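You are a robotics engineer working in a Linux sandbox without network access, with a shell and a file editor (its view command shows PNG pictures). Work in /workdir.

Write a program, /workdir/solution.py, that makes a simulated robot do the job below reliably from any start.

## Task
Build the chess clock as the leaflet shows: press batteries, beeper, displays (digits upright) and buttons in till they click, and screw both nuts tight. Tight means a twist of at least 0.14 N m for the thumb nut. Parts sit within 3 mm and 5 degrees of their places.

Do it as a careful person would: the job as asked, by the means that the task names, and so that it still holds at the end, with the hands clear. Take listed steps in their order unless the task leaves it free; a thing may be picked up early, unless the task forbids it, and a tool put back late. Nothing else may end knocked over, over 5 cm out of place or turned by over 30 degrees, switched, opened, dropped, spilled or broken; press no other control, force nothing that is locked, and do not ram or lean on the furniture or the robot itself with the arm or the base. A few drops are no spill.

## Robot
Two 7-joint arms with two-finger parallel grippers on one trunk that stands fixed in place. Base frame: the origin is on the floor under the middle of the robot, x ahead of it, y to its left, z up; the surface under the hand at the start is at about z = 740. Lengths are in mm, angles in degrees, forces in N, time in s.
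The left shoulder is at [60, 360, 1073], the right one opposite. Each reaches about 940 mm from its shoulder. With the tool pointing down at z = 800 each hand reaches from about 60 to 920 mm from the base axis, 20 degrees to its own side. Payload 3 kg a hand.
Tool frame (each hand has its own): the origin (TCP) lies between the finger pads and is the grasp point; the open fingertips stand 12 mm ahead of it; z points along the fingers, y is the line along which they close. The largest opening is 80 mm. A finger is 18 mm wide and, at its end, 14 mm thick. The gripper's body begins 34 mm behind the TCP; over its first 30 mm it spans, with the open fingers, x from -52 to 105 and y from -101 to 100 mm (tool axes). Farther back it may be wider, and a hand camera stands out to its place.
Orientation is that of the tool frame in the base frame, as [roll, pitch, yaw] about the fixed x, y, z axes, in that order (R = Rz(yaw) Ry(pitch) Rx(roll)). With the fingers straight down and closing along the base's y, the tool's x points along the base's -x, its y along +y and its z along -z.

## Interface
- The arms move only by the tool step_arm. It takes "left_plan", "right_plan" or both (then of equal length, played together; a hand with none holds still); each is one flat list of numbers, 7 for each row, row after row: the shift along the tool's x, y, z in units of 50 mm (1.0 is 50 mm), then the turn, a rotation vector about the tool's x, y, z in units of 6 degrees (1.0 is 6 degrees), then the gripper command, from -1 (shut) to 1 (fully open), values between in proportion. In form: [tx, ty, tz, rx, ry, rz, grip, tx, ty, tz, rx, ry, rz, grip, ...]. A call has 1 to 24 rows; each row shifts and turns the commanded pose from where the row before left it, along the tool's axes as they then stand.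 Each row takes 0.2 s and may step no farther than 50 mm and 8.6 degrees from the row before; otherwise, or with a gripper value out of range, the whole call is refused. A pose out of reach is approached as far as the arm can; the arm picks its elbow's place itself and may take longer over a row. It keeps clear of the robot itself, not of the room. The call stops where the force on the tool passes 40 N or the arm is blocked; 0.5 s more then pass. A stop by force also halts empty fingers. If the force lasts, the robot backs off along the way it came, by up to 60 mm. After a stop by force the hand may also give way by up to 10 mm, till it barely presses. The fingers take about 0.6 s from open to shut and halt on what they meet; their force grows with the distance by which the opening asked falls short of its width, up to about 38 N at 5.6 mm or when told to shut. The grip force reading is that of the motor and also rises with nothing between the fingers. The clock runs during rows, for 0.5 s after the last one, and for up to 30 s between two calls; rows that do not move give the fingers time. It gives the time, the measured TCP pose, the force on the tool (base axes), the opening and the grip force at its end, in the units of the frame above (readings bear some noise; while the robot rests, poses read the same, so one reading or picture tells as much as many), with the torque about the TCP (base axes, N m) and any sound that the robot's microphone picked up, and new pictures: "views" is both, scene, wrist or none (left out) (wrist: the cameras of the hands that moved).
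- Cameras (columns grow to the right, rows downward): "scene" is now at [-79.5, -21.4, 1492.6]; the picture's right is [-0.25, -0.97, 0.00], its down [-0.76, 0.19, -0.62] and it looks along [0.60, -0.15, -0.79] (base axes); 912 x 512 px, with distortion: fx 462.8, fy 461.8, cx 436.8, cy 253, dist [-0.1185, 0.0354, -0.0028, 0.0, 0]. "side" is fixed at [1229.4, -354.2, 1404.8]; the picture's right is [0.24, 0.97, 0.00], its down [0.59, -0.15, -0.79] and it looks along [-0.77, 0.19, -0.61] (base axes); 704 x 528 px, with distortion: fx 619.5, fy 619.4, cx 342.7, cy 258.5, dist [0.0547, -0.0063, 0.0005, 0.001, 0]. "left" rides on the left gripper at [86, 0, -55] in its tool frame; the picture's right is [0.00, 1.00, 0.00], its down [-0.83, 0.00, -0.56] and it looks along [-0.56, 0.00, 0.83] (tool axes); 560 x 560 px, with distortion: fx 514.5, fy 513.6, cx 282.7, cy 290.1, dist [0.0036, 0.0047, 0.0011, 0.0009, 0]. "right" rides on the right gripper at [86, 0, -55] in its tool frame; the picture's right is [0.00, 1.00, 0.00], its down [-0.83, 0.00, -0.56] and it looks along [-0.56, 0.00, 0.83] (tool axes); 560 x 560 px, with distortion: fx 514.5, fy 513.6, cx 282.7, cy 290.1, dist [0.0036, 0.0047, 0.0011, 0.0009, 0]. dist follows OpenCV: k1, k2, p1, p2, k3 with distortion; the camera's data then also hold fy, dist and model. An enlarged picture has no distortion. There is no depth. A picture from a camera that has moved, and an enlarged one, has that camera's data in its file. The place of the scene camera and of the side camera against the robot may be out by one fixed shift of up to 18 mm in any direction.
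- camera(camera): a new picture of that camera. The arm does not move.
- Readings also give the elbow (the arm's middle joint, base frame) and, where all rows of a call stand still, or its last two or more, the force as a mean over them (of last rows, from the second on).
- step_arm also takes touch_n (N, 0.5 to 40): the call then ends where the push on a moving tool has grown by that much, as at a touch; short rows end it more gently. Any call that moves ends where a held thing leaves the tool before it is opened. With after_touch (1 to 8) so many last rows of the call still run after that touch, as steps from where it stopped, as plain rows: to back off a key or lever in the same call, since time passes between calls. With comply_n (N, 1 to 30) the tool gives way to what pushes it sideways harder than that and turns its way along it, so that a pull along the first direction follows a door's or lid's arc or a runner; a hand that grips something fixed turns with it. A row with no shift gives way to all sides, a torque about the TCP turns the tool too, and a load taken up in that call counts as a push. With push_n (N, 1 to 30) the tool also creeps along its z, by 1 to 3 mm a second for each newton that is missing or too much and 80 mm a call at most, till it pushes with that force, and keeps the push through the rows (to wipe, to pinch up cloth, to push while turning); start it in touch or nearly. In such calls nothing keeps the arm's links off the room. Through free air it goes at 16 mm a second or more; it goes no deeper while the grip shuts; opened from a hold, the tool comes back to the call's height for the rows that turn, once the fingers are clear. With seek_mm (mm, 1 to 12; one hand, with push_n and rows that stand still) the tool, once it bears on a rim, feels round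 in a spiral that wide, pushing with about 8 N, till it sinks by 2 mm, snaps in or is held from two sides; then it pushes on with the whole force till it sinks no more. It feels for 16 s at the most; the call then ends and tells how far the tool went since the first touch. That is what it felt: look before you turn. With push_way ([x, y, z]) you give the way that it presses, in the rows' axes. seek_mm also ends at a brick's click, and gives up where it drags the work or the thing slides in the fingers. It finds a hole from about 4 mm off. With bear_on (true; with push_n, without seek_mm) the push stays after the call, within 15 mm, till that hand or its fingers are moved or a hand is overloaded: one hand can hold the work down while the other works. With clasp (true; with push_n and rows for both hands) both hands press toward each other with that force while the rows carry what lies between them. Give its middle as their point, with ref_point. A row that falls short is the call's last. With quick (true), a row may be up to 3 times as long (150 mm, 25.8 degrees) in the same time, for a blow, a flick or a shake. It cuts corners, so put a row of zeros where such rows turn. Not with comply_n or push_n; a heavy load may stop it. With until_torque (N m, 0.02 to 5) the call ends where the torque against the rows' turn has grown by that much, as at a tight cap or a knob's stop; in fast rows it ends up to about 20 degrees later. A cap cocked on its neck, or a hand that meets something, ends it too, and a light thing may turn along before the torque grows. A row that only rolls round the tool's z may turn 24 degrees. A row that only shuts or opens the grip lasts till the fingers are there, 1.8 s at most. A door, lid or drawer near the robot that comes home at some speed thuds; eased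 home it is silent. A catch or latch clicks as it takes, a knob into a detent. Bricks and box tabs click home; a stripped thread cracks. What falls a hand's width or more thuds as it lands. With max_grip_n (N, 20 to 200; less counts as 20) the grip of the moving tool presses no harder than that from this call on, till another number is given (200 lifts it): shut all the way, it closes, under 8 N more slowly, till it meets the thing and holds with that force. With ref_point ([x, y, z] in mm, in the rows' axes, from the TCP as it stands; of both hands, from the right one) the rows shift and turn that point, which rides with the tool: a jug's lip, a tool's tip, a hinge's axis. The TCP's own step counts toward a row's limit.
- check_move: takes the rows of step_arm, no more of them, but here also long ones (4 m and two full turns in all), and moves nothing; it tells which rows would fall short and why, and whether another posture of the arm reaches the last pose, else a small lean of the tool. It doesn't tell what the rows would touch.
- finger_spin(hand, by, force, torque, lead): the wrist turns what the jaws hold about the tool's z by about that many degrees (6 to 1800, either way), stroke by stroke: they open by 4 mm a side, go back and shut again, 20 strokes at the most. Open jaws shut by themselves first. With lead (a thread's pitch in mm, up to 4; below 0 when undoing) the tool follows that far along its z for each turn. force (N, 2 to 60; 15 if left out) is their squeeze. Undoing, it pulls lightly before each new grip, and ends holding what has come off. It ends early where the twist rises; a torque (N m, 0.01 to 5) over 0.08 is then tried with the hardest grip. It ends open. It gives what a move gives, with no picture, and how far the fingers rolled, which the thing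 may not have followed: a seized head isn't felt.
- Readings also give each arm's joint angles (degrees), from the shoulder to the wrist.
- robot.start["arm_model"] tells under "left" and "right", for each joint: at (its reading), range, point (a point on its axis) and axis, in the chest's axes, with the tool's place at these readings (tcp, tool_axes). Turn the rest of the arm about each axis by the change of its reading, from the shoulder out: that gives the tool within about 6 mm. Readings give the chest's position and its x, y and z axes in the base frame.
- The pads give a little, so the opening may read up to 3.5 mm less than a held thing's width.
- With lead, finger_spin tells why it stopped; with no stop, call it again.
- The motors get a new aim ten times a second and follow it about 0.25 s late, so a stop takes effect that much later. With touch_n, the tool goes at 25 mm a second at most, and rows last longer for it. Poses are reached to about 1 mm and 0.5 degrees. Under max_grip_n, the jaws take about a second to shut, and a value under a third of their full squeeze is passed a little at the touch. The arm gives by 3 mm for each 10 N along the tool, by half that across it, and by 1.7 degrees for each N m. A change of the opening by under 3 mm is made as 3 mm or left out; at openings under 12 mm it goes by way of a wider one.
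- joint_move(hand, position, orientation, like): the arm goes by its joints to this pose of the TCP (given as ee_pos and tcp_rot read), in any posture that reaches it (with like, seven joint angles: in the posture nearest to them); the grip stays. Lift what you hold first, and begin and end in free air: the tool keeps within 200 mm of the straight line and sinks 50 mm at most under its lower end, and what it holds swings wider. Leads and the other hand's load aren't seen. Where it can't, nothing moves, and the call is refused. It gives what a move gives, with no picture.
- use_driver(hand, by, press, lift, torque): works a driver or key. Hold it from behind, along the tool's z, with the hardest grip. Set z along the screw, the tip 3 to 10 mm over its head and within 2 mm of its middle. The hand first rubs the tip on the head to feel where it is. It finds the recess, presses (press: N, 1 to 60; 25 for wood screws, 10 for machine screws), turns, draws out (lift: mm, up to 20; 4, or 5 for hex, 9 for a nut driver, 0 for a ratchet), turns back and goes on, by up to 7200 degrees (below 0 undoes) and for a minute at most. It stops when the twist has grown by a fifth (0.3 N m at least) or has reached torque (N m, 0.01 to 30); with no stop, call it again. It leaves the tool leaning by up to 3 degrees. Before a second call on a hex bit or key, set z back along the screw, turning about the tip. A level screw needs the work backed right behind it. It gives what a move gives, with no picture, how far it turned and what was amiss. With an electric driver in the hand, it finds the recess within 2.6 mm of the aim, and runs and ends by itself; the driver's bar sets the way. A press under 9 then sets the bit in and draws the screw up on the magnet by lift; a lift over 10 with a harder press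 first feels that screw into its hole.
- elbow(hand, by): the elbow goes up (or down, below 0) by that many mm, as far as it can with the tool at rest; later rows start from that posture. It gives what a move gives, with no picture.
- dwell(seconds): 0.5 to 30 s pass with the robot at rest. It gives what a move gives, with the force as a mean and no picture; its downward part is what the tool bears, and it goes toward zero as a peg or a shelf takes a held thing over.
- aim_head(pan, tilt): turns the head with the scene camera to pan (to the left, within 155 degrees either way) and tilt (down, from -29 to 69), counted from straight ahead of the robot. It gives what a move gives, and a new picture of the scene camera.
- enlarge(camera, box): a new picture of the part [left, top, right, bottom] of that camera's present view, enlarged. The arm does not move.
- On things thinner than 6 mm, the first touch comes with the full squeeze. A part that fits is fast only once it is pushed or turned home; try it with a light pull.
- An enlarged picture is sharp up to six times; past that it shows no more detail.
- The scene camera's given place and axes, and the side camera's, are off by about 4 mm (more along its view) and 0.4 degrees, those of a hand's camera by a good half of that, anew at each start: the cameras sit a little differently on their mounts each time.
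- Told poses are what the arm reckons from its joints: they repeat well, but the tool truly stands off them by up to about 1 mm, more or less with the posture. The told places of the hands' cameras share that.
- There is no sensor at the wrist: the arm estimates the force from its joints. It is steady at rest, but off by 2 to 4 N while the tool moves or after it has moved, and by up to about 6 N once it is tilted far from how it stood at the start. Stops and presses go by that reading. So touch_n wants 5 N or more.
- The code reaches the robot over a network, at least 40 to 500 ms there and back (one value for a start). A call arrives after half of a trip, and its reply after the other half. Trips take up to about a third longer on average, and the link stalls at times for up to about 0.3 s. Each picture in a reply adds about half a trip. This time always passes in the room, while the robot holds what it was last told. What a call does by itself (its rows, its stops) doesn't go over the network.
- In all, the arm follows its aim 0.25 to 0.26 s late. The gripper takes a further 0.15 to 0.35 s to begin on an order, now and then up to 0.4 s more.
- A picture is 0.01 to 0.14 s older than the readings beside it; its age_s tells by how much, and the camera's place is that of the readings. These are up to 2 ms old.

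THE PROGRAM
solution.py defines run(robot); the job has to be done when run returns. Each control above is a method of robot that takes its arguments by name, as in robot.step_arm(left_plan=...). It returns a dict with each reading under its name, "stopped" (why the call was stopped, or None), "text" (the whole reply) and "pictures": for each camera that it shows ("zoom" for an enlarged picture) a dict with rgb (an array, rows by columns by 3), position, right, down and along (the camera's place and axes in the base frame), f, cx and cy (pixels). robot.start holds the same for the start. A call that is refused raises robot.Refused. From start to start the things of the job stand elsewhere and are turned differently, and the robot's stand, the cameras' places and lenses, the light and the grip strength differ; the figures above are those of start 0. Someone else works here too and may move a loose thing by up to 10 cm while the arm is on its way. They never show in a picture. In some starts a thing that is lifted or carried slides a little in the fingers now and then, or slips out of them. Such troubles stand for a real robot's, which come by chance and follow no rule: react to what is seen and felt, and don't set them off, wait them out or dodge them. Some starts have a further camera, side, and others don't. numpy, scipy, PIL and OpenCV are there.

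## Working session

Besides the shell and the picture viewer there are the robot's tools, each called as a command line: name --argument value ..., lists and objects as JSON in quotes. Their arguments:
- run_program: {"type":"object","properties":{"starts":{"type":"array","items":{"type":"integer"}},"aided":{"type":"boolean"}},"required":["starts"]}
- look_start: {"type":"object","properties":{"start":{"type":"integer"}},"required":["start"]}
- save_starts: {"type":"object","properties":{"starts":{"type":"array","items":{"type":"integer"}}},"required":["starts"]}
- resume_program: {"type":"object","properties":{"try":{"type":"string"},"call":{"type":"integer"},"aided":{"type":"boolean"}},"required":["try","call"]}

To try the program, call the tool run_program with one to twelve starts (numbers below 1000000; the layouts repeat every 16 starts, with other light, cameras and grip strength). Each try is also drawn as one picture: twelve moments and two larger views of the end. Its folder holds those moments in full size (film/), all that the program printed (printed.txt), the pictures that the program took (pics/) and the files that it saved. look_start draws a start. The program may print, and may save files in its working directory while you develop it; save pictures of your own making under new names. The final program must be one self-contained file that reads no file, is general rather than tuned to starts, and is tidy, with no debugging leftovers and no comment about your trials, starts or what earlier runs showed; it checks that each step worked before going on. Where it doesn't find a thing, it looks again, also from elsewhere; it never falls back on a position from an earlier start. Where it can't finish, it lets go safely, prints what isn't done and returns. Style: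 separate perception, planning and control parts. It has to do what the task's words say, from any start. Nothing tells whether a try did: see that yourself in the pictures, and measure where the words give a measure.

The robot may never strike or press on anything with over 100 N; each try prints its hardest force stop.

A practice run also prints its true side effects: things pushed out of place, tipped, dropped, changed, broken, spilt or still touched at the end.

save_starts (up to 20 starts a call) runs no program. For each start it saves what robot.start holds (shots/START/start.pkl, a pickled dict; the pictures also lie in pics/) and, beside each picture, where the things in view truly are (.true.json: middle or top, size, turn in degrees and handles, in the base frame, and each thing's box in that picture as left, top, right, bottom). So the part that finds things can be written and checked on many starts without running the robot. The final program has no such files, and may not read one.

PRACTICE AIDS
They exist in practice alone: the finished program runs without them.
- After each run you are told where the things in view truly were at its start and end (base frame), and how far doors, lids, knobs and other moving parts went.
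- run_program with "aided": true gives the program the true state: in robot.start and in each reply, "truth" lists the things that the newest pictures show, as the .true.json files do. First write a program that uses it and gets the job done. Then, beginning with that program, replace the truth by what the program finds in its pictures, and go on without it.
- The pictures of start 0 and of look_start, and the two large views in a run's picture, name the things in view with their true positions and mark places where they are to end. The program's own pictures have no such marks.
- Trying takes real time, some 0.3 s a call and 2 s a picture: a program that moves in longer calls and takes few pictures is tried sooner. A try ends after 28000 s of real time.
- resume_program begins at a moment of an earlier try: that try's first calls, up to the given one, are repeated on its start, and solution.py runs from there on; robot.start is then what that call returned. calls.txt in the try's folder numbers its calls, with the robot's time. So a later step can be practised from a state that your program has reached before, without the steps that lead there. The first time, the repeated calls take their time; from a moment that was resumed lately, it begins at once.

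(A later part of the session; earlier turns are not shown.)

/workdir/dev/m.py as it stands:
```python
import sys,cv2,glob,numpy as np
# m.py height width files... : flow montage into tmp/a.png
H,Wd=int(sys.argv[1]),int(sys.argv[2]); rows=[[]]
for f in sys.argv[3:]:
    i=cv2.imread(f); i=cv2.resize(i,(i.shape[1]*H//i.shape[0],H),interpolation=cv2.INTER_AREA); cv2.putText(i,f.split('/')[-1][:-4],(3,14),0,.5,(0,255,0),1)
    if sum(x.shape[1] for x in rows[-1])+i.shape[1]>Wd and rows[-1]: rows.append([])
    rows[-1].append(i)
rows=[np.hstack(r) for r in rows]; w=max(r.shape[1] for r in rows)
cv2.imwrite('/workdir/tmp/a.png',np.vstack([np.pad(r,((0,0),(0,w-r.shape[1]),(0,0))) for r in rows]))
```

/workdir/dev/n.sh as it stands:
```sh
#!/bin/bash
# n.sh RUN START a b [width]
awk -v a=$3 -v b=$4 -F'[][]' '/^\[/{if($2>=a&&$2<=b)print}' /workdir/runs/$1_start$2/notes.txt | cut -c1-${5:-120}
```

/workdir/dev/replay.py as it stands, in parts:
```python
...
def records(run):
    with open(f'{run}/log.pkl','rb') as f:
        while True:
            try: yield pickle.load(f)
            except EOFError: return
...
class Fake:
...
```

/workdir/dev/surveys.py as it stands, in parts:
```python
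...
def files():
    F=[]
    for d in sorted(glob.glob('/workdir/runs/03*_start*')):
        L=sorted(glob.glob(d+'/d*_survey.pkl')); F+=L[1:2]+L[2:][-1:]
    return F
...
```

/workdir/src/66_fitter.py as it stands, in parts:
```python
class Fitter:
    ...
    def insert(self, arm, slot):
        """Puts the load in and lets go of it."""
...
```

```bash
cd /workdir; dev/n.sh 049 122 120 175 260; echo; dev/n.sh 049 125 1010 1085 200; echo;  dev/n.sh 049 124 500 612 200
```

```text
[121]  measured beeper [755.7, 345.4, 755.7] tilt0.0 d [0.5, 6.4, 8.1] sup [0.82, 0.84]
[124]  close [0.1, 0.2, -0.1, -0.0, -0.0, -0.0] sup0.83
[129]  grip left beeper 14.4 at [0.0, -0.0, 18.8] err [-0.0, -0.3, 0.7, 0.0, 0.0, -0.3]
[133]  held beeper [-0.1, 0.1, 0.3, -0.0, -0.0, -0.0] sup0.78 
[134]  clock [-0.1, -0.1, 0.2, 0.0] sup [0.73]
[136]  held beeper [0.2, -0.0, 0.2, -0.0, 0.0, -0.0] sup0.60 
[137]  clock [0.1, -0.0, -0.2, -0.0] sup [0.7, 0.58]
[137]  frame [0.0, 0.0, 0.0, 0.0, 0.0, 0.0]
[141]   feel 6 True [-0.8, 0.4, 0.8] F [0.3, -1.2, 1.6] w 14.4
[142]   feel 12 True [-0.9, 0.3, -0.1] F [0.4, -1.1, 1.1] w 14.4
[143]   feel 20 True [-0.4, 0.5, -3.2] F [0.3, -0.5, 2.3] w 14.4
[144]   feel 28 True [-0.3, 0.5, -3.2] F [0.7, 0.5, 0.9] w 14.8
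[146]    ! step_arm  stopped in row 2 (left hand): the force on the tool passed its limit at 40 N (the readings are from after the 
[146]  SB the left arm was stopped: stopped in row 2 (left hand): the force on the tool passed its limit at 40 N (the readings are from after the stop); the com
[156]  survey unseen []
[156] == beeper
[162]  clock [1.6, -0.5, -1.2, -0.3] sup [0.56, 0.61]
[162]  seat beeper [-0.2, 0.0, 1.5, -0.3, 0.0, -0.0] sup0.61 
[165]  clock [0.0, 0.3, 0.3, 0.0] sup [0.69]
[170]    ! step_arm snap stopped in row 13 (left hand): the force on the tool changed by as much as was asked; the commanded pose now l
[171] == board
[171]  pick board left 6 [792.1, 168.7, 749.7]

[1013]  grip right nut 18.7 at [0.5, -0.0, 18.1] err [-0.5, 0.1, 0.4, -0.1, 0.1, 0.0]
[1018]  held nut [1.8, -0.1, 1.0, 0.0, 0.4, -0.0] sup0.69 
[1019]  clock [0.3, 0.7, -0.1, 0.1] sup [0.61]
[1021]  held nut [1.8, -0.1, 1.0, -0.0, 0.2, 0.0] sup0.72 
[1022]  clock [0.1, 0.1, -0.3, -0.0] sup [0.6, 0.49]
[1022]  frame [0.0, 0.0, 0.0, 0.0, 0.0, 0.0]
[1026]   feel 6 True [0.6, 0.5, 8.8] F [-0.3, -1.1, -1.4] w 18.4
[1028]   feel 6 True [-1.2, 0.2, 9.7] F [0.0, -0.2, -2.4] w 18.4
[1030]   feel 6 True [0.8, -0.8, 6.6] F [0.3, 0.0, -2.1] w 18.4
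[1032]   feel 6 True [-0.6, -1.1, 6.6] F [0.7, 0.8, -1.7] w 18.4
[1034]   feel 6 True [-0.6, -0.8, 6.4] F [0.1, 0.5, -0.8] w 18.4
[1036]   feel 6 True [0.6, -1.0, 6.5] F [-0.1, -0.6, -0.9] w 18.4
[1038]   feel 6 True [0.1, -1.1, 6.3] F [0.3, 0.0, -2.2] w 18.4
[1040]   feel 6 True [0.6, -1.2, 6.2] F [0.2, 1.1, -1.0] w 18.4
[1042]   feel 6 True [0.5, -0.7, 6.3] F [-0.1, 0.8, -1.1] w 18.4
[1044]   feel 6 True [-1.6, -0.8, 9.4] F [-0.1, 0.0, -1.1] w 18.4
[1046]   feel 6 True [0.4, -2.4, 6.3] F [-0.4, -0.3, -0.4] w 18.4
[1048]   feel 6 True [-0.5, 0.9, 9.7] F [-1.6, -0.1, -1.5] w 18.4
[1050]   feel 6 True [1.2, -0.6, 9.5] F [-0.9, 1.2, -2.7] w 18.4
[1052]   feel 6 True [-1.4, -1.5, 9.3] F [-0.8, 0.6, -1.4] w 18.4
[1054]   feel 6 True [-1.0, -0.1, 9.5] F [-0.5, 0.4, -1.3] w 18.4
[1056]   feel 6 True [-0.7, -2.0, 8.8] F [0.3, 1.1, -0.6] w 18.4
[1058]   feel 6 True [-0.3, 0.7, 9.5] F [-0.6, 0.9, -0.4] w 18.4
[1060]   feel 6 True [0.7, -1.6, 6.3] F [0.7, -0.3, -0.6] w 18.4
[1062]   feel 6 True [0.9, 0.7, 9.4] F [0.3, 0.5, -0.2] w 18.4
[1064]   feel 6 True [0.9, -1.6, 6.2] F [-0.9, 1.3, -1.8] w 18.4
[1066]   feel 6 True [1.3, -1.0, 6.4] F [-1.1, 0.3, -5.0] w 18.4
[1066]  SB the right nut does not go in
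[1067] == right nut
[1070]  held nut [1.6, -0.1, 1.0, -0.0, 0.1, -0.0] sup0.74 
[1071]  clock [-0.8, 0.6, 0.3, -0.2] sup [0.58]
[1073]  held nut [1.6, -0.1, 1.0, -0.0, -0.0, -0.0] sup0.79 
[1074]  clock [-0.0, -1.2, -0.1, -0.0] sup [0.6, 0.52]
[1074]  frame [0.0, 0.0, 0.0, 0.0, 0.0, 0.0]
[1078]   feel 6 True [-0.2, 0.1, 5.7] F [0.4, 0.6, -0.8] w 18.4
[1079] [595.1, -27.2, 803.8]     ['fingers rolled: 1070.0', 'strokes: 7']

[501]  discovered display [608.0, 76.5, 772.3] 14
[501]  pick display left 14 [608.0, 76.5, 772.3]
[511]  measured display [615.2, 70.8, 785.2] tilt2.5 d [1.9, -2.8, 6.5] sup [0.66, 0.73]
[515]  close [1.2, -0.3, 0.0, 0.0, 0.0, -0.8] sup0.66
[520]  grip left display 23.0 at [2.9, 0.0, 21.0] err [0.1, -0.1, 0.2, -0.1, -0.3, -0.2]
[524]  held display [-0.4, 0.3, -0.5, 0.1, -1.7, 0.1] sup0.64 
[525]  clock [-0.7, -0.1, 0.5, 0.1] sup [0.55]
[527]  held display [-0.5, 0.3, -0.6, 0.1, -2.1, 0.0] sup0.66 
[528]  clock [1.1, 0.4, -1.6, 0.1] sup [0.5, 0.48]
[528]  frame [0.5, -0.6, 0.3, -0.0, -0.1, 0.0]
[531]  SB the left arm fell short of its aim
[532] == left display
[535]  held display [-0.4, 0.3, -0.7, 0.1, -1.7, 0.1] sup0.65 
[536]  clock [0.1, 0.0, 0.6, -0.0] sup [0.74]
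[538]  held display [-0.9, 0.1, -0.3, 0.0, -2.3, 0.1] sup0.69 
[539]  clock [0.1, 0.0, -0.2, 0.0] sup [0.73, 0.46]
[539]  frame [-0.1, -0.1, 0.3, -0.0, -0.0, -0.0]
[542]  SB the left arm fell short of its aim
[546]  held display [-0.3, 0.1, -0.2, -0.1, -1.2, -0.1] sup0.69 
[550]  DOWN display left at [520.  70. 740.], turned 90.0, tilted 0.0
[552]  swing [36.1, -42.3, -51.8, 146.0, -35.0, 67.4, 7.8] [-19.8, -25.3, -0.8, 147.8, -0.4, 57.5, -20.3]
[567]  survey unseen [('display', 1)]
[567] == left display
[567]  pick display right 8 [516.9, 68.7, 748.0]
[570]  discovered display [437.5, 29.4, 747.0] 176
[574]  measured display [519.5, 70.0, 747.0] tilt0.0 d [0.1, 0.3, -0.3] sup [0.57, 0.83]
[577]  close [0.3, -0.4, 0.0, -0.1, -0.0, -0.1] sup0.74
[582]  grip right display 23.0 at [-2.7, 0.0, 20.4] err [-0.3, 0.6, 0.9, -0.1, 0.2, 0.2]
[586]  held display [0.2, 0.0, 0.3, -0.0, 0.4, 0.1] sup0.71 
[587]  clock [2.2, 0.7, -2.2, -0.0] sup [0.67]
[589]  held display [0.1, 0.0, 0.3, -0.0, 0.2, 0.1] sup0.70 
[590]  clock [-0.2, -0.1, 0.3, -0.1] sup [0.67, 0.63]
[590]  frame [0.3, -0.0, 0.3, -0.0, -0.1, -0.0]
[593]  SB the right arm fell short of its aim
[594] == left display
[597]  held display [0.3, 0.0, 0.3, -0.0, 0.7, 0.1] sup0.72 
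[598]  clock [-0.0, -0.5, 0.3, 0.0] sup [0.7]
[600]  held display [0.3, 0.1, 0.1, 0.0, 0.5, -0.1] sup0.72 
[601]  clock [-0.0, 0.0, 0.3, -0.1] sup [0.68, 0.44]
[601]  frame [0.2, -0.1, -0.3, -0.0, -0.1, 0.0]
[604]  SB the right arm fell short of its aim
[608]  held display [0.4, 0.0, 0.2, -0.0, 0.9, 0.2] sup0.74 
[612]  DOWN display right at [520.  70. 740.], turned -90.0, tilted 0.0
```

```bash
cd /workdir; ls runs/049_start126 | grep -v '^o' | head; ls runs/049_start126/o* | awk -F/ '{print $3}' | tr '\n' ' ' | cut -c1-3000 | tail -c 1200; python dev/lg.py runs/049_start126 936 970 2>&1 | head -5; cat dev/lg.py
```

```text
calls.txt
d0011_survey.pkl
d0032_survey.pkl
d0062_m.pkl
d0075_h.pkl
d0078_h.pkl
d0095_m.pkl
d0107_h.pkl
d0118_m.pkl
d0130_h.pkl
tton.jpg o0801_t.jpg o0817_m_rocker_bar.jpg o0820_c.jpg o0829_h_rocker_bar.jpg o0830_t.jpg o0832_h_rocker_bar.jpg o0833_t.jpg o0845_t.jpg o0852_m_cover.jpg o0855_c.jpg o0865_h_cover.jpg o0866_t.jpg o0868_h_cover.jpg o0869_t.jpg o0883_t.jpg o0890_m_nut.jpg o0893_c.jpg o0902_h_nut.jpg o0903_t.jpg o0905_h_nut.jpg o0906_t.jpg o0919_t.jpg o0922_t.jpg o0931_t.jpg o0940_t.jpg o0951_t.jpg o0962_t.jpg o0982_survey.jpg o0985_t.jpg o0996_t.jpg o1005_t.jpg o1016_t.jpg o1027_t.jpg o1038_t.jpg o1057_survey.jpg o1060_t.jpg o1071_t.jpg o1082_t.jpg o1097_m_nut.jpg o1100_c.jpg o1119_survey.jpg o1126_m_nut.jpg o1129_c.jpg o1147_survey.jpg o1154_m_nut.jpg o1157_c.jpg o1176_survey.jpg o1183_m_nut.jpg o1186_c.jpg o1202_survey.jpg o1209_m_nut.jpg o1212_c.jpg o1229_survey.jpg o1236_m_nut.jpg o1239_c.jpg o1250_h_nut.jpg o1258_x.jpg o1271_h_nut.jpg o1272_t.jpg o1274_h_nut.jpg o1275_t.jpg o1287_t.jpg o1290_t.jpg o1299_t.jpg o1308_t.jpg o1319_t.jpg o1330_t.jpg o1348_m_white_plunger.jpg o1351_c.jpg o1360_h_white_plunger.jpg o1361_t.jpg o1363_h_white_plunger.jpg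 o1364_t.jpg o1376_t.jpg o1383_m_black_plunger.jpg o1386_c.jpg o1396_h_black_plunger.jpg o1397_t.jpg o1399_h_black_plunger.jpg o1400_t.jpg o1412_t.jpg 
Traceback (most recent call last):
  File "/workdir/dev/lg.py", line 8, in <module>
    run,st,a,b=sys.argv[1],sys.argv[2],int(sys.argv[3]),int(sys.argv[4])
                                                            ~~~~~~~~^^^
IndexError: list index out of range
import pickle,sys,numpy as np
def records(path):
    with open(path,'rb') as f:
        while True:
            try: yield pickle.load(f)
            except EOFError: return
if __name__=='__main__':
    run,st,a,b=sys.argv[1],sys.argv[2],int(sys.argv[3]),int(sys.argv[4])
    for n,name,k,r in records(f'/workdir/runs/{run}_start{st}/log.pkl'):
        if a<=n<=b and name not in('enlarge','camera'):
            if isinstance(r,str): print(n,name,r); continue
            h=k.get('hand') or ('left' if 'left_plan' in k else 'right')
            kk={x:(len(v)//7 if 'plan' in x else v) for x,v in k.items() if x not in('position','orientation','like','hand')}
            print(n,name[:6],kk,r[h+'_ee_pos'],r[h+'_tcp_rot'][2],'F',r[h+'_contact_force'],'T',r[h+'_wrist_torque'],'w',r[h+'_grip_width'],r[h+'_grasp_force'],(r['stopped'] or '')[:50],r.get('heard') or '')
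```

```bash
cd /workdir; python dev/lg.py 049 126 910 1090 | grep -E "finger|until" | cut -c1-220; python dev/m.py 400 1600 runs/049_start126/o0922_t.jpg runs/049_start126/o0951_t.jpg runs/049_start126/o1005_t.jpg runs/049_start126/o1082_t.jpg
```

```text
911 finger {'by': 1080, 'force': 15, 'torque': 0.2, 'lead': 0.8} [568.8, 17.1, 804.1] 85.8 F [-1.0, 2.4, -3.4] T [-0.26, -0.09, -0.05] w 31.1 0.1  
927 finger {'by': 1080, 'force': 15, 'torque': 0.2, 'lead': 0.8} [569.7, 14.2, 801.0] -168.6 F [-0.7, -0.3, -2.1] T [-0.05, -0.02, 0.04] w 31.1 0.1  
936 finger {'by': 1080, 'force': 15, 'torque': 0.2, 'lead': 0.8} [569.7, 13.6, 801.8] 163.8 F [-0.6, -0.4, -3.6] T [-0.05, -0.15, 0.02] w 30.7 0.0 the twist at the wrist rose to the torque asked fo 
946 step_a {'right_plan': 10, 'until_torque': 0.35, 'push_n': 12} [571.2, 13.3, 795.2] 163.0 F [-0.5, -5.5, 12.1] T [-0.21, 0.06, 0.2] w 18.9 27.1  
957 step_a {'right_plan': 10, 'until_torque': 0.28, 'push_n': 12} [570.4, 14.2, 795.3] 162.9 F [-0.4, 0.4, 10.2] T [-0.42, -0.05, 0.32] w 18.9 26.8  
968 step_a {'right_plan': 10, 'until_torque': 0.22, 'push_n': 12} [570.8, 14.3, 795.4] 162.8 F [-1.4, -5.4, 10.6] T [-0.19, -0.19, 0.22] w 18.9 26.7  
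990 finger {'by': 1080, 'force': 15, 'torque': 0.2, 'lead': 0.8} [565.1, 18.0, 804.5] -78.1 F [-2.3, -1.9, 0.7] T [0.26, -0.2, 0.04] w 30.3 0.0  
1001 finger {'by': 1080, 'force': 15, 'torque': 0.2, 'lead': 0.8} [559.2, 23.2, 802.6] 64.7 F [-1.8, 1.1, 0.2] T [-0.2, -0.19, -0.01] w 30.0 0.0  
1010 finger {'by': 1080, 'force': 15, 'torque': 0.2, 'lead': 0.8} [558.2, 24.5, 803.4] 31.1 F [-1.9, 0.1, 1.5] T [-0.08, -0.34, 0.04] w 30.3 0.0 the twist at the wrist rose to the torque asked fo 
1022 step_a {'left_plan': 10, 'until_torque': 0.35, 'push_n': 12} [559.5, 24.2, 796.4] -23.4 F [-2.4, -2.4, 10.7] T [0.24, -0.14, 0.0] w 18.9 26.9  
1033 step_a {'left_plan': 10, 'until_torque': 0.28, 'push_n': 12} [559.1, 24.3, 796.5] -23.9 F [-0.3, 0.4, 9.1] T [0.11, -0.09, 0.16] w 18.9 27.2  
1044 step_a {'left_plan': 10, 'until_torque': 0.22, 'push_n': 12} [559.4, 24.9, 797.6] -24.1 F [-2.7, -1.1, 12.4] T [0.29, -0.11, 0.01] w 18.9 26.6  
1065 finger {'by': 1080, 'force': 15, 'torque': 0.2, 'lead': 0.8} [556.9, 26.3, 803.6] 57.8 F [-1.5, -0.2, 0.9] T [0.02, -0.2, -0.07] w 30.3 0.0 the twist at the wrist rose to the torque asked fo 
1077 step_a {'left_plan': 10, 'until_torque': 0.35, 'push_n': 12} [558.9, 25.0, 797.1] -24.0 F [-0.7, -4.3, 9.9] T [0.02, 0.0, 0.16] w 18.9 27.1  
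1088 step_a {'left_plan': 10, 'until_torque': 0.28, 'push_n': 12} [557.9, 26.0, 798.7] -4.7 F [-0.9, -1.6, 0.8] T [0.23, -0.06, 0.09] w 18.9 26.3 stopped in row 5 (left hand): the torque grew by t 
```

View /workdir/tmp/a.png

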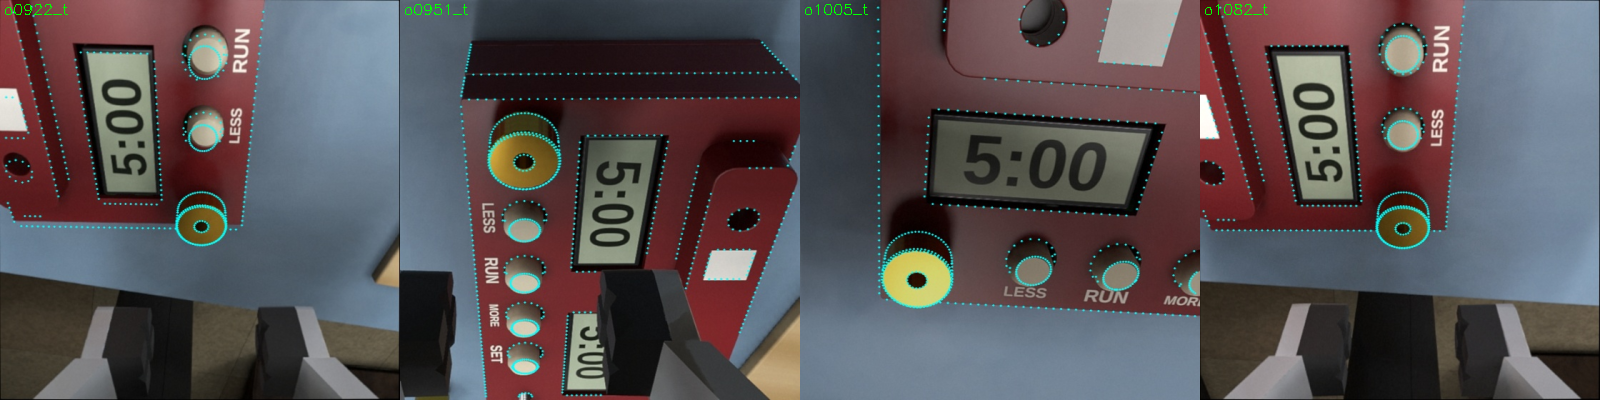

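```bash
cd /workdir; cat > tmp/tw.py <<'E'
import sys,glob; sys.path.insert(0,'dev')
from replay import records
for run in sorted(glob.glob('runs/04[2-9]_start*')):
    try: L=list(records(run))
    except: continue
    s=''
    for n,name,k,r in L:
        if isinstance(r,str): continue
        if name=='finger_spin': s+=' S!' if r['stopped'] else ' s'
        if 'until_torque' in k:
            h='left' if 'left_plan' in k else 'right'
            s+=f" {k['until_torque']}{'!'+r['stopped'].split()[3] if r['stopped'] else '('+str(r[h+'_wrist_torque'][2])+')'}"; g=r[h+'_grasp_force']
    if s: print(run[5:],round(g),s)
E
python tmp/tw.py
```

```text
042_start58 36  s s s S! 0.35(0.12) 0.28!6 s s s s s S! 0.35(0.17) 0.28!9
042_start59 33  s s S! 0.35(0.39) 0.28(0.12) 0.22!3 s s S! 0.35(0.35) 0.28!5
042_start60 44  s s S! 0.35(0.33) 0.28!3 s s S! 0.35!3
042_start61 44  s s S! 0.35!8 s s S! 0.35(0.35) 0.28!10
042_start62 34  s s s S! 0.35(0.2) 0.28(0.19) 0.22!3 s s S! 0.35(-0.12) 0.28(0.02) 0.22!5
042_start66 42  s s S! 0.35!5 s s S! 0.35!8
042_start67 35  s s S! 0.35!8 s s S! 0.35(0.28) 0.28!3
042_start70 28  s s S! 0.35(0.2) 0.28!8 s s s s S! 0.35(0.26) 0.28!6
042_start71 32  s s S! 0.35!6 s s S! 0.35(0.39) 0.28(0.3) 0.22(0.2) S! 0.35(0.11) 0.28!5
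042_start72 26  s s S! 0.35(0.52) 0.28(0.42) 0.22!2 s s S! 0.35(0.29) 0.28!9
042_start73 36  s s S! 0.35!6 s s S! 0.35!4
047_start103 42  s s S! 0.35(0.37) 0.28!8 s s S! 0.35(0.22) 0.28(0.22) 0.22!4
047_start64 33  s s S! 0.35(0.24) 0.28(0.12) 0.22!3 s s S! 0.35(0.14) 0.28(0.06) 0.22!3
047_start65 42  s s S! 0.35(0.3) 0.28!2 s s S! 0.35(0.5) 0.28!10
047_start68 39  s s s S! 0.35(0.09) 0.28!4 s s s S! 0.35(0.08) 0.28!10
047_start69 44  s s S! 0.35!4 s s S! 0.35!8
047_start74 32  s s s S! 0.35(0.13) 0.28(0.34) 0.22!2 s s s S! 0.35(0.38) 0.28(0.27) 0.22!2
047_start75 36  s s S! 0.35!3 s s S! 0.35(0.11) 0.28!7
047_start79 28  s s S! 0.35(0.03) 0.28!6 s s S! 0.35(0.18) 0.28(0.1) 0.22(0.05) S! 0.35!3
047_start82 29  s s S! 0.35!4 s s s s s s S! 0.35!9
047_start83 30  s s S! 0.35(-0.06) 0.28!3 s s s s s s s S! 0.35(0.39) 0.28(0.19) 0.22!5
047_start87 30  s s S! 0.35(0.05) 0.28!5 s s S! 0.35(0.14) 0.28(0.07) 0.22!4
047_start88 33  s s S! 0.35(0.28) 0.28(0.28) 0.22!2 s s s s s S! 0.35(0.24) 0.28(0.24) 0.22!3
049_start119 31  s s s s S! 0.35(0.3) 0.28!3
049_start120 36  s s S! 0.35(0.21) 0.28(0.19) 0.22!3 s s s S! 0.35!5
049_start125 33  s s S! 0.35(0.18) 0.28!6 s s s S! 0.35!6
049_start126 27  s s S! 0.35(0.2) 0.28(0.32) 0.22(0.22) s s S! 0.35(0.0) 0.28(0.16) 0.22(0.01) S! 0.35(0.16) 0.28!5 s s S! 0.35(0.17) 0.28(0.08) 0.22!3
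```

```bash
cd /workdir; cat src/36_world*; cat src/26_kinds*; cat src/27_slots*
```

```text
class Thing:
    """Something on the table; doubt is how far (mm) its pose may be out."""

    def __init__(self, kind, pose, doubt=2.0):
        self.kind, self.pose, self.doubt = kind, pose, doubt

    @property
    def centre(self):
        return self.pose(self.kind.middle)

    @property
    def outline(self):
        return self.pose(self.kind.shape.corners)

    @property
    def screen(self):
        return self.kind.shape, self.pose

    def distance(self, points):
        return self.kind.shape.distance(self.pose.inverse()(np.atleast_2d(points)))

    def heights(self, points):
        """How far over the table its top is at each point's place; zero beside it."""
        inverse, down = self.pose.inverse(), -self.pose.R[2:]
        drops = [self.kind.shape.entries(inverse([x, y, TABLE_Z + 100]), down).min() for x, y, _ in points]
        return np.maximum(100 - np.array(drops), 0)


class World:
    """What is known of the table: its outline, the things on it and how far the clock is built."""

    LEAST_SCORE = 0.5

    def __init__(self, hands):
        self.hands = hands
        self.outline = None
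        self.things = []
        self.clock = Thing(CASE, None)      # its kind grows with each part that goes in
        self.seated = {}                    # slot: the part's pose in the case's frame
        self.mishaps = []                   # the picks that have failed

    def of_kind(self, *kinds):
        return [thing for thing in self.things if thing.kind in kinds]

    def others(self, *skipped):
        return [thing for thing in self.things if thing not in skipped]

    def unseen(self, kind):
        """How many things of a kind are neither known on the table, nor held, nor in the clock."""
        held = {hand.load.thing for hand in self.hands if hand.load}
        return kind.count - sum(known.kind is kind for known in [*self.things, *held, *self.seated])

    def mishaps_at(self, thing):
        return [pick for pick in self.mishaps
                if pick.thing.kind is thing.kind and np.linalg.norm(pick.thing.centre - thing.centre) < 10]

    def parts_within(self, pose, margin):
        """The loose parts that reach into the case's outline at that pose, widened by the margin."""
        def intrudes(thing):
            points = pose.inverse()(thing.pose(thing.kind.shape.probes))
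            return (np.abs(points[:, :2]) < CASE.shape.bounds[1][:2] + margin).all(1).any()

        return list(filter(intrudes, self.of_kind(*PARTS)))

    def assembly(self, slots, shape):
        """The shape with the parts of these slots added, in the case's frame."""
        for slot in slots:
            shape.include(slot.kind.shape, self.seated[slot])
        return shape

    def seat(self, slot, pose):
        """Takes a part into the clock's shape, or with no pose out of it again."""
        self.seated[slot] = pose
        if pose is None:
            del self.seated[slot]
        self.clock.kind = Kind("clock", self.assembly(self.seated, case_shape())) if self.seated else CASE

    def floors(self, view, pixel, skipped=None):
        """The heights of the table, trays and large parts on which a thing at this pixel may lie."""
        levels = np.arange(0.0, 60.0, 4.0)
        points = np.array([view.at_height(pixel, TABLE_Z + height + 10) for height in levels])
        trays, parts = np.zeros((2, len(levels)))
        for thing in self.others(skipped):
            if thing.kind in TRAYS:
                trays = np.maximum(trays, np.minimum(thing.heights(points), TRAY_HEIGHT))
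            elif thing.kind.large and thing.kind is not LEAFLET:
                parts = np.maximum(parts, thing.heights(points))
        raised = parts[(parts > 0) & (np.abs(parts - levels) < 4)]
        return TABLE_Z + np.unique(np.r_[trays[:4], raised].round())

    def plausible(self, view, kind, sighting):
        """Whether there is a sighting, and not one of a small part inside or behind a large one."""
        if sighting is None or kind.large:
            return sighting is not None
        screens = [thing.screen for thing in self.things if thing.kind.large]
        return view.screened(screens).hidden(sighting.pose(kind.shape.points)).mean() < 0.85

    def find_table(self, view):
        colours = ColourMap(view, 3.0)
        blue = (colours.shares[..., COLOURS.index("table")] > 0.5).astype(np.uint8)
        _, labels, stats, _ = cv2.connectedComponentsWithStats(
            cv2.morphologyEx(blue, cv2.MORPH_OPEN, np.ones((3, 3), np.uint8)))
        points = view.at_height(colours.pixels[labels == 1 + stats[1:, 4].argmax()], TABLE_Z)
        self.outline = cv2.convexHull(points[:, :2].astype(np.float32))[:, 0]

    def table_map(self, view, pitch, known=()):
        """A colour map of the table alone, without the view's screens and the known things."""
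        colours = ColourMap(view, pitch)
        points = view.at_height(colours.pixels, TABLE_Z + 5)
        for a, b in zip(self.outline, np.roll(self.outline, -1, axis=0)):
            colours.open &= (points[..., :2] - a) @ [a[1] - b[1], b[0] - a[0]] >= 0
        for shape, pose in view.screens:
            colours.strike(shape, pose, margin=5)
        for thing in known:
            strike_thing(colours, thing)
        return colours

    def find_leaflet(self, view):
        """The leaflet, in a list; as its colour says little, a fit is made at every turn."""
        poses = rest_poses(LEAFLET, LEAFLET.rests[0])
        sightings = [settled(view, LEAFLET, pose)
                     for pixel, _ in self.table_map(view, 3.0).blobs(LEAFLET.shape.colour, 12000)
                     for _, pose in stencil_matches(view, LEAFLET, pixel, TABLE_Z, 220, poses)]
        return [Thing(LEAFLET, found.pose, 8.0) for found in best_of(sightings, 1, self.LEAST_SCORE)]

    def sightings(self, colours, kind, colour):
        """The best sightings of a kind at each patch of that colour, but for the parts that are in the clock."""
        view, least_area = colours.view, 0.06 * kind.span ** 2 / (1 + 2 * (kind is ROCKER))
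        built_in = [table_behind(view, self.clock.pose(pose(kind.middle)))
                    for slot, pose in self.seated.items() if slot.kind is kind]
        for pixel, size in colours.blobs(colour, least_area):
            reach = max(0.3 * kind.span, min(size / 2, kind.span) - 0.2 * kind.span)
            for floor in self.floors(view, pixel):
                found = best_near(view, kind, pixel, floor, reach)
                if self.plausible(view, kind, found) and all(np.linalg.norm(found.spot - at) > 8 for at in built_in):
                    yield found

    def find(self, colours, kind):
        """Adds the unseen things of a kind that show in what the colour map leaves open."""
        for colour in kind.colours:
            sightings = self.sightings(colours, kind, colour) if self.unseen(kind) > 0 else ()
            for found in best_of(sightings, self.unseen(kind), self.LEAST_SCORE - 0.1 * kind.large):
                thing = self.clock if kind is self.clock.kind else Thing(kind, found.pose)
                thing.pose, thing.doubt = found.pose, 2.0
                self.things.append(thing)
                strike_thing(colours, thing)

    def survey(self, wide, close):
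        """Finds everything anew in a wide and a close picture of the whole table."""
        self.find_table(wide)
        self.things = self.find_leaflet(wide) or self.of_kind(LEAFLET)
        colours = self.table_map(close, 1.3, self.things)
        for kind in [*TRAYS, self.clock.kind]:
            self.find(colours, kind)
        if self.clock.pose and self.unseen(self.clock.kind) > 0:
            self.things.append(self.clock)  # hidden for now, as under a part that fell on it
        for kind in PARTS:
            self.find(colours, kind)

    def discover(self, view):
        """Adds the things that have been unseen so far and show in this view."""
        kinds = [kind for kind in (self.clock.kind, *PARTS) if self.unseen(kind) > 0]
        colours = self.table_map(view, 1.3, self.things) if kinds else None
        for kind in kinds:
            self.find(colours, kind)

    def sight(self, view, thing, reach):
        """The thing's best sighting near where it is believed to be, if that is good enough."""
        pixel = view.project(thing.centre)
        rivals = [settled(view, thing.kind, thing.pose)]
        if reach:
            rivals += [best_near(view, thing.kind, pixel, floor, reach) for floor in self.floors(view, pixel, thing)]
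        rivals = [rival for rival in rivals if self.plausible(view, thing.kind, rival)]
        return next(iter(best_of(rivals, 1, self.LEAST_SCORE - 0.1)), None)

    def measured(self, views, thing):
        """A thing's pose from several views: flat on its floor, unless they speak against it."""
        kind, shape = thing.kind, thing.kind.shape
        rough = fit(views, shape, thing.pose, [8, 8, 8, ASKEW, ASKEW, 10], stages_for(kind))
        free = best_refined(views, shape, [thing.pose, rough], [2, 2, 2, 1 + kind.sway, 1 + kind.sway, 3])
        free = right_way_round(views, kind, free)
        flat = refine(views, shape, grounded(kind, free), [1.5, 1.5, 0.4, 0.05, 0.05, 2])
        return flat if edge_support(views, shape, flat) > 0.93 * edge_support(views, shape, free) else free

    def tracked(self, views):
        """The clock's pose, which may have been pushed or turned a little since it was last seen."""
        kind, pose, spread = self.clock.kind, self.clock.pose, [2, 2, 0.4, 0.05, 0.05, 2]
        rough = fit(views, kind.shape, pose, resting_spread(kind, kind.sway), stages_for(kind))
        pose = best_refined(views, kind.shape, [grounded(CASE, pose), grounded(CASE, rough)], spread)
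        if edge_support(views, kind.shape, pose) < 0.45:
            found = best_near(views[0], kind, views[0].project(self.clock.centre), TABLE_Z, 50)
            if found:
                return best_refined(views, kind.shape, [pose, grounded(CASE, found.pose)], spread)
        return pose

    def sits(self, views, slot):
        """Whether the part that counts as seated is in its place, or in its guides just over it."""
        shape, place = slot.kind.shape, self.clock.pose @ self.seated[slot]
        rest = self.assembly([other for other in self.seated if other is not slot], case_shape())
        views = [view.screened([(rest, self.clock.pose)]) for view in views]
        guesses = [place.lifted(share * slot.catch) for share in (0, 0.5, 1)]
        pose = best_refined(views, shape, guesses, [1, 1, 1.5, 1.5, 1.5, 1])
        offset = pose.offset_from(place)
        shown = edge_support(views, shape, pose) > 0.3
        if slot.kind.round:
            shown = shown or np.mean([colour_support(view, slot.kind, pose) for view in views]) > 0.55
        square = slot.kind.round or np.linalg.norm(offset[3:]) < 4.5
        return shown and square and np.linalg.norm(offset[:2]) < 2.8 and offset[2] < slot.catch

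    def guided_frame(self, views, base):
        """The case's frame, shifted by as much as the part of that kind sits off its place."""
        if base is CASE:
            return self.clock.pose
        guides = self.assembly([slot for slot in self.seated if base in (slot.kind, slot.base)], Shape("red", 2.0))
        views = [view.screened([(CASE.shape, self.clock.pose)]) for view in views]
        return refine(views, guides, self.clock.pose, [0.6, 0.6, 0.3, 0.1, 0.1, 0.4])


def grounded(kind, pose):
    """The nearest pose in which a thing lies flat on the table or on a tray."""
    upward, height = kind.rolled(pose).R[2], pose.p[2] - TABLE_Z
    rest = min(kind.rests, key=lambda rest: angle_between(rest.R[2], upward) + abs(rest.p[2] - height) / 10)
    floor = TABLE_Z + TRAY_HEIGHT * (height - rest.p[2] > TRAY_HEIGHT / 2)
    axis = 2 if 1 < rest.tilt < 179 else 0
    return flat_pose([*pose.p[:2], floor], heading(pose.R[:, axis]) - heading(rest.R[:, axis])) @ rest


def best_refined(views, shape, guesses, spread):
    poses = [refine(views, shape, guess, spread) for guess in guesses]
    return max(poses, key=lambda pose: edge_support(views, shape, pose))


def right_way_round(views, kind, pose):
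    """Of a pose and its twin, the one that the thing's marks speak for."""
    def evidence(pose):
        if kind is BUTTON:
            return groove_depth(views, pose)
        return np.mean([mark_support(view, kind.shape, pose) for view in views])

    if kind.twin is None:
        return pose
    rivals = [refine(views, kind.shape, rival, [1, 1, 1, 1, 1, 2]) for rival in (pose, pose @ kind.twin)]
    return max(rivals, key=evidence)


def groove_depth(views, pose):
    """How much darker than its surroundings the line is where a button's groove should be."""
    depths = []
    for view in views:
        facing = heading(pose.inverse()(view.camera.p))
        band = [[6.5 * level(facing + angle) + (GROOVE_Z + z) * Z_AXIS for angle in range(-40, 41, 8)]
                for z in np.arange(-2.5, 2.55, 0.1)]
        profile = tints(sample(view.smooth, view.project(pose(band))))[..., 2].mean(1)
        depths.append(((profile[:-12] + profile[12:]) / 2 - profile[6:-6]).max())
    return float(np.mean(depths))


def held_pose(view, kind, gripped):
    """A thing's pose in the fingers, from a view in the tool frame, and whether it has slid there."""
    shape, pivot = kind.shape, Pose([0, 0, FINGERTIP / 2])
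    enough = 0.6 * len(Edges(view, shape, gripped)) + 1

    def support(pose):
        return edge_support([view], shape, pose) * min(len(Edges(view, shape, pose)) / enough, 1)

    sagged = [gripped.lifted(sag) for sag in (-4, 0, 4)]
    twisted = [pivot @ Pose([x, 0, z], turn([0, angle, 0])) @ pivot.inverse() @ gripped
               for x, z, angle in itertools.product((-6, 0, 6), (-6, 0, 6), range(-48, 49, 16))]
    pose = firm = refine([view], shape, gripped, [0.8, 0.4, 0.4, 0.3, 0.8, 0.3])
    for guesses in (sagged, twisted):
        slid = max((refine([view], shape, guess, [2.5, 0.4, 2.5, 0.3, 5, 0.3]) for guess in guesses), key=support)
        if support(slid) > 1.15 * support(pose) + 0.03:
            pose = slid
        if kind.large or support(pose) > 0.55:
            break
    return pose, pose is not firm


def strike_thing(colours, thing):
    if thing.kind is LEAFLET:
        colours.strike(*thing.screen, margin=6)
    else:
        colours.strike(*thing.screen, ("wood", "red", "green") if thing.kind.large else ())


def best_of(sightings, count, least):
    """The best so many of the sightings that are good enough and lie apart."""
    kept = []
    for sighting in sorted(sightings, key=lambda sighting: -sighting.score):
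        apart = all(np.linalg.norm(sighting.spot - other.spot) > 11 for other in kept)
        if sighting.score >= least and apart:
            kept.append(sighting)
    return kept[:count]


TABLE_Z = 740.0
TRAY_HEIGHT = 8.0


class Kind:
    """A sort of thing: its shape, how many there are, and how it comes to rest."""

    def __init__(self, name, shape, count=1, rests=None, round_=False, sway=0.2, twin=None, face=None,
                 yaws=range(0, 360, 12), apart=150):
        self.name, self.shape, self.count = name, shape, count
        self.round = round_                 # the same at every turn about its z
        self.sway = sway                    # how far it may be tilted on a tray's ridges
        self.twin = twin                    # the turn after which it looks nearly the same
        self.colours = [colour for colour in (face, shape.colour) if colour]
        self.yaws = yaws                    # the turns at which it is looked for
        self.apart = apart                  # how far apart the turns lie between which only its edges decide
        self.rests = rests or [Pose()]      # on a level surface at z = 0; the first is the usual
        low, high = shape.bounds
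        self.middle, self.span = (low + high) / 2, float(np.linalg.norm(high - low))
        self.large = self.span > 150

    def rolled(self, pose, down=-Z_AXIS):
        """The same pose; a round thing has its x down in it where it lies, and along x where it stands."""
        if not self.round:
            return pose
        towards = down if abs(pose.R[:, 2] @ down) < 0.7 else X_AXIS
        return Pose(pose.p, pose.R @ turn([0, 0, heading(towards @ pose.R)]))


def on_side(height, tip=90.0):
    """A round thing that lies with its origin at that height."""
    return Pose([0, 0, height], turn([0, tip, 0]))


def upside_down(height):
    return on_side(height, 180)


CASE = Kind("case", case_shape())
COVER = Kind("cover", cover_shape(), sway=1.0)
BOARD = Kind("board", board_shape(), sway=8.0)
ROCKER = Kind("rocker bar", rocker_shape(), rests=[Pose([0, 0, 12]), Pose([0, 0, 5])], sway=0.5, apart=360)
ON_EDGE = [Pose([0, 0, 12], turn([roll, 0, 0])) for roll in (-90, 90)]
DISPLAY = Kind("display", display_shape(), 2, [Pose(), upside_down(14), *ON_EDGE], sway=8.0,
               twin=flat_pose([0, 0, 0], 180), face="glass")
BATTERY = Kind("battery", battery_shape(), 2, [on_side(7.25)], True, 6.0, apart=360)
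NUT = Kind("nut", nut_shape(), 2, [Pose(), on_side(9.85), upside_down(14)], True)
BUTTON = Kind("button", button_shape(), 4, [on_side(6.5), Pose(), upside_down(22)], True, 1.0, upside_down(22))
PLUNGER_RESTS = [Pose(), on_side(3.8, 74), on_side(11), upside_down(37)]
WHITE_PLUNGER = Kind("white plunger", plunger_shape("white"), 1, PLUNGER_RESTS, True, apart=20)
BLACK_PLUNGER = Kind("black plunger", plunger_shape("black"), 1, PLUNGER_RESTS, True, apart=20)
BEEPER = Kind("beeper", beeper_shape(), 1, [Pose(), on_side(8), upside_down(15)], True, twin=upside_down(15))
FACING_THE_WORKER = range(-132, -47, 6)
SQUARE_TRAY = Kind("square tray", square_tray_shape(), yaws=FACING_THE_WORKER)
LONG_TRAY = Kind("long tray", long_tray_shape(), yaws=FACING_THE_WORKER)
LEAFLET = Kind("leaflet", leaflet_shape(), rests=[Pose([0, 0, 3], turn([60, 0, 0]))], yaws=FACING_THE_WORKER)

TRAYS = [SQUARE_TRAY, LONG_TRAY]
PARTS = [COVER, BOARD, ROCKER, DISPLAY, BATTERY, NUT, WHITE_PLUNGER, BUTTON, BLACK_PLUNGER, BEEPER]


class Slot:
    """A part's place in the case's frame."""

    def __init__(self, name, kind, place, entry, catch, base, rot=None):
        self.name, self.kind, self.pose = name, kind, Pose(place, rot)
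        self.entry = entry                  # how far above its place it first meets a guide
        self.catch = catch                  # lower than this, it has passed all the guides' rims
        self.base = base                    # the kind of part that bears those guides
        self.top = np.r_[place[:2], self.pose(kind.shape.corners)[:, 2].max()]

    @property
    def variants(self):
        """The poses in this place that come to the same."""
        upright = self.kind.round and self.pose.tilt < 1
        step = 15 if upright else 180 if self.kind in (BATTERY, ROCKER) else 360
        return [Pose(self.pose.p, turn([0, 0, yaw]) @ self.pose.R) for yaw in range(0, 360, step)]


SIDES = (("left", -1), ("right", 1))
SLOTS = [
    *(Slot(f"{name} battery", BATTERY, [side * 40, -14, 14.7], 13, 7.5, CASE, turn([0, 90, 0]))
      for name, side in SIDES),
    Slot("beeper", BEEPER, [0, -14, 6], 4, 2.3, CASE),
    Slot("board", BOARD, [0, -14, 23], 26, 1.6, CASE),
    *(Slot(f"{name} display", DISPLAY, [side * 42, -2, 25], 3.5, 2.9, BOARD) for name, side in SIDES),
    *(Slot(f"button {number}", BUTTON, [x, -32, 25], 7, 4, BOARD) for number, x in enumerate((-39, -13, 13, 39), 1)),
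    Slot("rocker bar", ROCKER, [0, 34, 29.8], 10, 2, CASE),
    Slot("cover", COVER, [0, 0, 26], 23, 2.3, CASE),
    *(Slot(f"{name} nut", NUT, [side * 73, -32, 41], 8, 6, CASE) for name, side in SIDES),
    Slot("white plunger", WHITE_PLUNGER, [-50, 34, 35], 19, 4, COVER),
    Slot("black plunger", BLACK_PLUNGER, [50, 34, 35], 19, 4, COVER),
]
CLICKING = (BEEPER, BATTERY, DISPLAY, BUTTON)
```

```bash
cd /workdir; cat src/32_search*; dev/n.sh 049 119 1036 1090 200; ls runs/049_start119 | grep -E "^[od]10[4-8]"; cat dev/stage.py
```

```text
def table_behind(view, point):
    return view.at_height(view.project(point), TABLE_Z)


class Sighting:
    """A pose of a kind of thing, and how well a view bears it out (1 is perfect)."""

    def __init__(self, view, kind, pose):
        self.pose = pose
        self.spot = table_behind(view, pose(kind.middle))
        self.score = ((colour_support(view, kind, pose) + edge_support([view], kind.shape, pose)) / 2
                      + 0.1 * mark_support(view, kind.shape, pose))


class Stencil:
    """The colours that a shape gives a coarse grid of pixels, with a rim of ground round it."""

    CELLS = 40

    def __init__(self, view, kind, pose):
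        centre = pose(kind.middle)
        self.step = view.scale(centre) * kind.span / self.CELLS
        self.origin = view.project(centre)
        corners = (view.project(pose(kind.shape.corners)) - self.origin) / self.step
        self.low = np.floor(corners.min(0).clip(-self.CELLS)).astype(int) - 3
        self.cells = pixel_grid(self.low, corners.max(0).clip(None, self.CELLS) + 4, 1)
        self.pixels = self.origin + self.step * self.cells
        names = view.expected_colours(kind.shape, pose, self.pixels)
        near = cv2.dilate((names != "").astype(np.uint8), np.ones((5, 5), np.uint8)) > 0
        self.weights = colour_weights(names, kind.shape.colour) * near[..., None]
        groups = [(names == name) & near for name in np.unique(names) if name != "any"]
        whole = sum(np.sqrt(group.sum()) for group in groups if (self.weights[group] > 0).any())
        for group in groups:
            own = (self.weights[group] > 0).any()
            self.weights[group] /= np.sqrt(group.sum()) * whole if own else 1.6 * max(group.sum(), 20)


def visible_colours(view, pixels, depth):
    """Colour shares at the pixels, and which of the pixels show things at that depth at all."""
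    points = view.camera.p + depth * view.rays(pixels.reshape(-1, 2))
    free = view.contains(pixels) & ~view.hidden(points).reshape(pixels.shape[:-1])
    return view.colours(pixels), free


def colour_support(view, kind, pose):
    """How well the colours in the picture agree with the shape at that pose."""
    stencil = Stencil(view, kind, pose)
    shares, free = visible_colours(view, stencil.pixels, view.depth(pose(kind.middle)))
    seen = np.maximum(stencil.weights[free], 0).sum()
    return float((stencil.weights * shares)[free].sum() / max(seen, 0.4))


def mark_support(view, shape, pose):
    """From -1 to 1: whether the shape's dark marks are there, if the view can show them."""
    contrasts = []
    for pair in shape.marks:
        pair = np.array(pair, float)
        if view.shows(pose(pair)).all() and not shape.hides(pose.inverse()(view.camera.p), pair, 0).any():
            dark, light = tints(sample(view.smooth, view.project(pose(pair))[None]))[0, :, 2]
            contrasts.append(np.clip((light - dark) / 0.2 - 1, -1, 1))
    return float(np.mean(contrasts)) if contrasts else 0.0


def rest_poses(kind, rest):
    yaws = [0] if kind.round and rest.tilt % 180 < 1 else kind.yaws
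    return [flat_pose([0, 0, 0], yaw) @ rest for yaw in yaws]


def stencil_matches(view, kind, pixel, floor, reach, poses):
    """For each resting pose, its best place within reach (mm) of a pixel, with its score."""
    matches, seen = [], {}
    for pose in poses:
        middle = pose(kind.middle)
        level_z = floor + middle[2]
        centre = view.at_height(pixel, level_z)
        stencil = Stencil(view, kind, pose.shifted(centre - middle))
        shift = int(reach * Stencil.CELLS / kind.span) + 1
        edge = Stencil.CELLS + 5 + shift
        if round(level_z) not in seen:
            pixels = pixel + stencil.step * pixel_grid([-edge] * 2, [edge + 1] * 2, 1)
            shares, free = visible_colours(view, pixels, view.depth(centre))
            seen[round(level_z)] = np.where(free[..., None], shares, np.float32(0.3))
        left, top = stencil.low + edge - shift
        rows, columns = np.array(stencil.weights.shape[:2]) + 2 * shift
        window = seen[round(level_z)][top:top + rows, left:left + columns]
        scores = sum(cv2.matchTemplate(np.ascontiguousarray(window[..., index]),
                                       np.ascontiguousarray(stencil.weights[..., index]), cv2.TM_CCORR)
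                     for index in np.flatnonzero(stencil.weights.any((0, 1))))
        _, score, _, cell = cv2.minMaxLoc(scores)
        found = view.at_height(pixel + stencil.step * (np.array(cell) - shift), level_z)
        matches.append((score, pose.shifted(found - middle)))
    return matches


ASKEW = 12.0                                # the tilt of a thing that has come to lie on others


def resting_spread(kind, sway):
    return [10, 10, 0.4 + sway * kind.span / 200, sway, sway, 15]


def stages_for(kind):
    """Matching stages that begin with a reach to suit the kind's size."""
    wide = [(True, kind.span * share) for share in (0.06, 0.04) if kind.span * share > 6]
    return wide + [stage for stage in ROUGH_STAGES if stage[1] < kind.span / 7] + FINE_STAGES[:3]


def settled(view, kind, pose):
    """The sighting that a rough pose leads to; askew only if it will not do as it rests."""
    sighting = Sighting(view, kind, fit([view], kind.shape, pose, resting_spread(kind, kind.sway), stages_for(kind)))
    if 0.2 < sighting.score < 0.62 and kind in PARTS:
        askew = Sighting(view, kind, fit([view], kind.shape, pose, resting_spread(kind, ASKEW), stages_for(kind)))
        askew.score -= 0.05
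        return max(sighting, askew, key=lambda rival: rival.score)
    return sighting


def distinct(matches, apart):
    """The best matches whose turns lie more than that far apart."""
    kept = []
    for score, pose in sorted(matches, key=lambda match: -match[0]):
        if all(abs(turn_of(pose.R @ other.R.T)[2]) > apart for _, other in kept):
            kept.append((score, pose))
    return kept


def best_near(view, kind, pixel, floor, reach):
    """The best sighting of a kind within reach (mm) of a pixel, resting on that floor."""
    rivals = []
    for rank, rest in enumerate(kind.rests):
        matches = stencil_matches(view, kind, pixel, floor, reach, rest_poses(kind, rest))
        rivals += [(score, pose, 0.03 * min(rank, 2)) for score, pose in distinct(matches, kind.apart)]
    bar = max(0.2, max(rival[0] for rival in rivals) - 0.2)
    sightings = []
    for score, pose, rarity in rivals:
        if score >= bar:
            sightings.append(settled(view, kind, pose))
            sightings[-1].score -= rarity
    return max(sightings, key=lambda sighting: sighting.score, default=None)


class ColourMap:
    """A view's colours at a coarse pitch, with what is already accounted for struck out."""

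    def __init__(self, view, pitch):
        self.view = view
        self.step = pitch * view.scale(view.at_height(view.size / 2, TABLE_Z))
        self.pixels = pixel_grid([0, 0], view.size, self.step)
        self.shares = view.colours(self.pixels)
        self.open = np.ones(self.pixels.shape[:2], bool)

    def strike(self, shape, pose, grounds=(), margin=2):
        """Strikes out a thing, but for those of its colours on which another thing would show."""
        corners = self.view.project(pose(shape.corners))
        inside = np.ones_like(self.open)
        if self.view.depth(pose(shape.corners)).min() > 1:
            inside = ((self.pixels >= corners.min(0)) & (self.pixels <= corners.max(0))).all(-1)
        covered = np.zeros(self.open.shape, np.uint8)
        covered[inside] = ~np.isin(self.view.expected_colours(shape, pose, self.pixels[inside]), ("", *grounds))
        self.open &= cv2.dilate(covered, np.ones((2 * margin + 1,) * 2, np.uint8)) == 0

    def blobs(self, colour, least):
        """Middle pixel and size (mm) of each patch of that colour with at least that area (mm2)."""
        mask = ((cv2.blur(self.shares[..., COLOURS.index(colour)], (3, 3)) > 0.45) & self.open).astype(np.uint8)
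        _, _, stats, middles = cv2.connectedComponentsWithStats(mask)
        found = []
        for (*_, width, height, area), middle in zip(stats[1:], middles[1:]):
            pixel = middle * self.step
            pitch = self.step / self.view.scale(self.view.at_height(pixel, TABLE_Z))
            if area * pitch ** 2 >= least:
                found.append((pixel, max(width, height) * pitch))
        return found


[1039]  grip right nut 19.1 at [0.3, -0.0, 18.3] err [-0.3, 1.0, 0.2, 0.1, 0.2, -0.0]
[1041]  DROP nut [620.1, -17.2, 85.8] clock frame [29.3, -20.2]
[1041]  SB the right arm was stopped: forced drop: the held thing left the tool
[1051]  survey unseen [('nut', 1)]
[1051] == right nut
[1051]  SEARCH nut
[1086]  SB no nut is to be seen
d1051_survey.pkl
o1051_survey.jpg
"""stage(run, statefile): a Job with the world of a saved state (offline; for the planner)."""
import sys,glob,pickle,time; sys.path.insert(0,'/workdir/dev')
from dumps import *
from replay import Fake
def stage(run,state):
    run='/workdir/runs/'+run; f=glob.glob(f'{run}/s{state}*.pkl')[0]; S=pickle.load(open(f,'rb'))
    job=Job(Fake(run)); load_state(job,S); return job
```

```bash
cd /workdir; cat dev/pics.py | head -30; ls runs/049_start119/pics | tail -n +1 | wc -l; python - <<'E'
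import sys,glob,os; sys.path.insert(0,'dev')
from replay import *
F=Fake('runs/049_start119')
print([(n,F.files[n]) for n in F.files if 1045<=n<=1062])
E
```

```text
import sys,json,time; sys.path.insert(0,'/workdir/dev')
from dumps import *
def pic(run,name):
    p=json.load(open(f'/workdir/runs/{run}/pics/{name}.json')); p['rgb']=cv2.imread(f'/workdir/runs/{run}/pics/{name}.png')[...,::-1]; return p
def pview(run,name,like=None): return View(pic(run,name),None,like and View(pic(run,like)).palette)
856
[(1045, 1100), (1046, 1101), (1047, 1102), (1048, 1103), (1049, 1104), (1050, 1105), (1051, 1106), (1054, 1109), (1057, 1112), (1060, 1115)]
```

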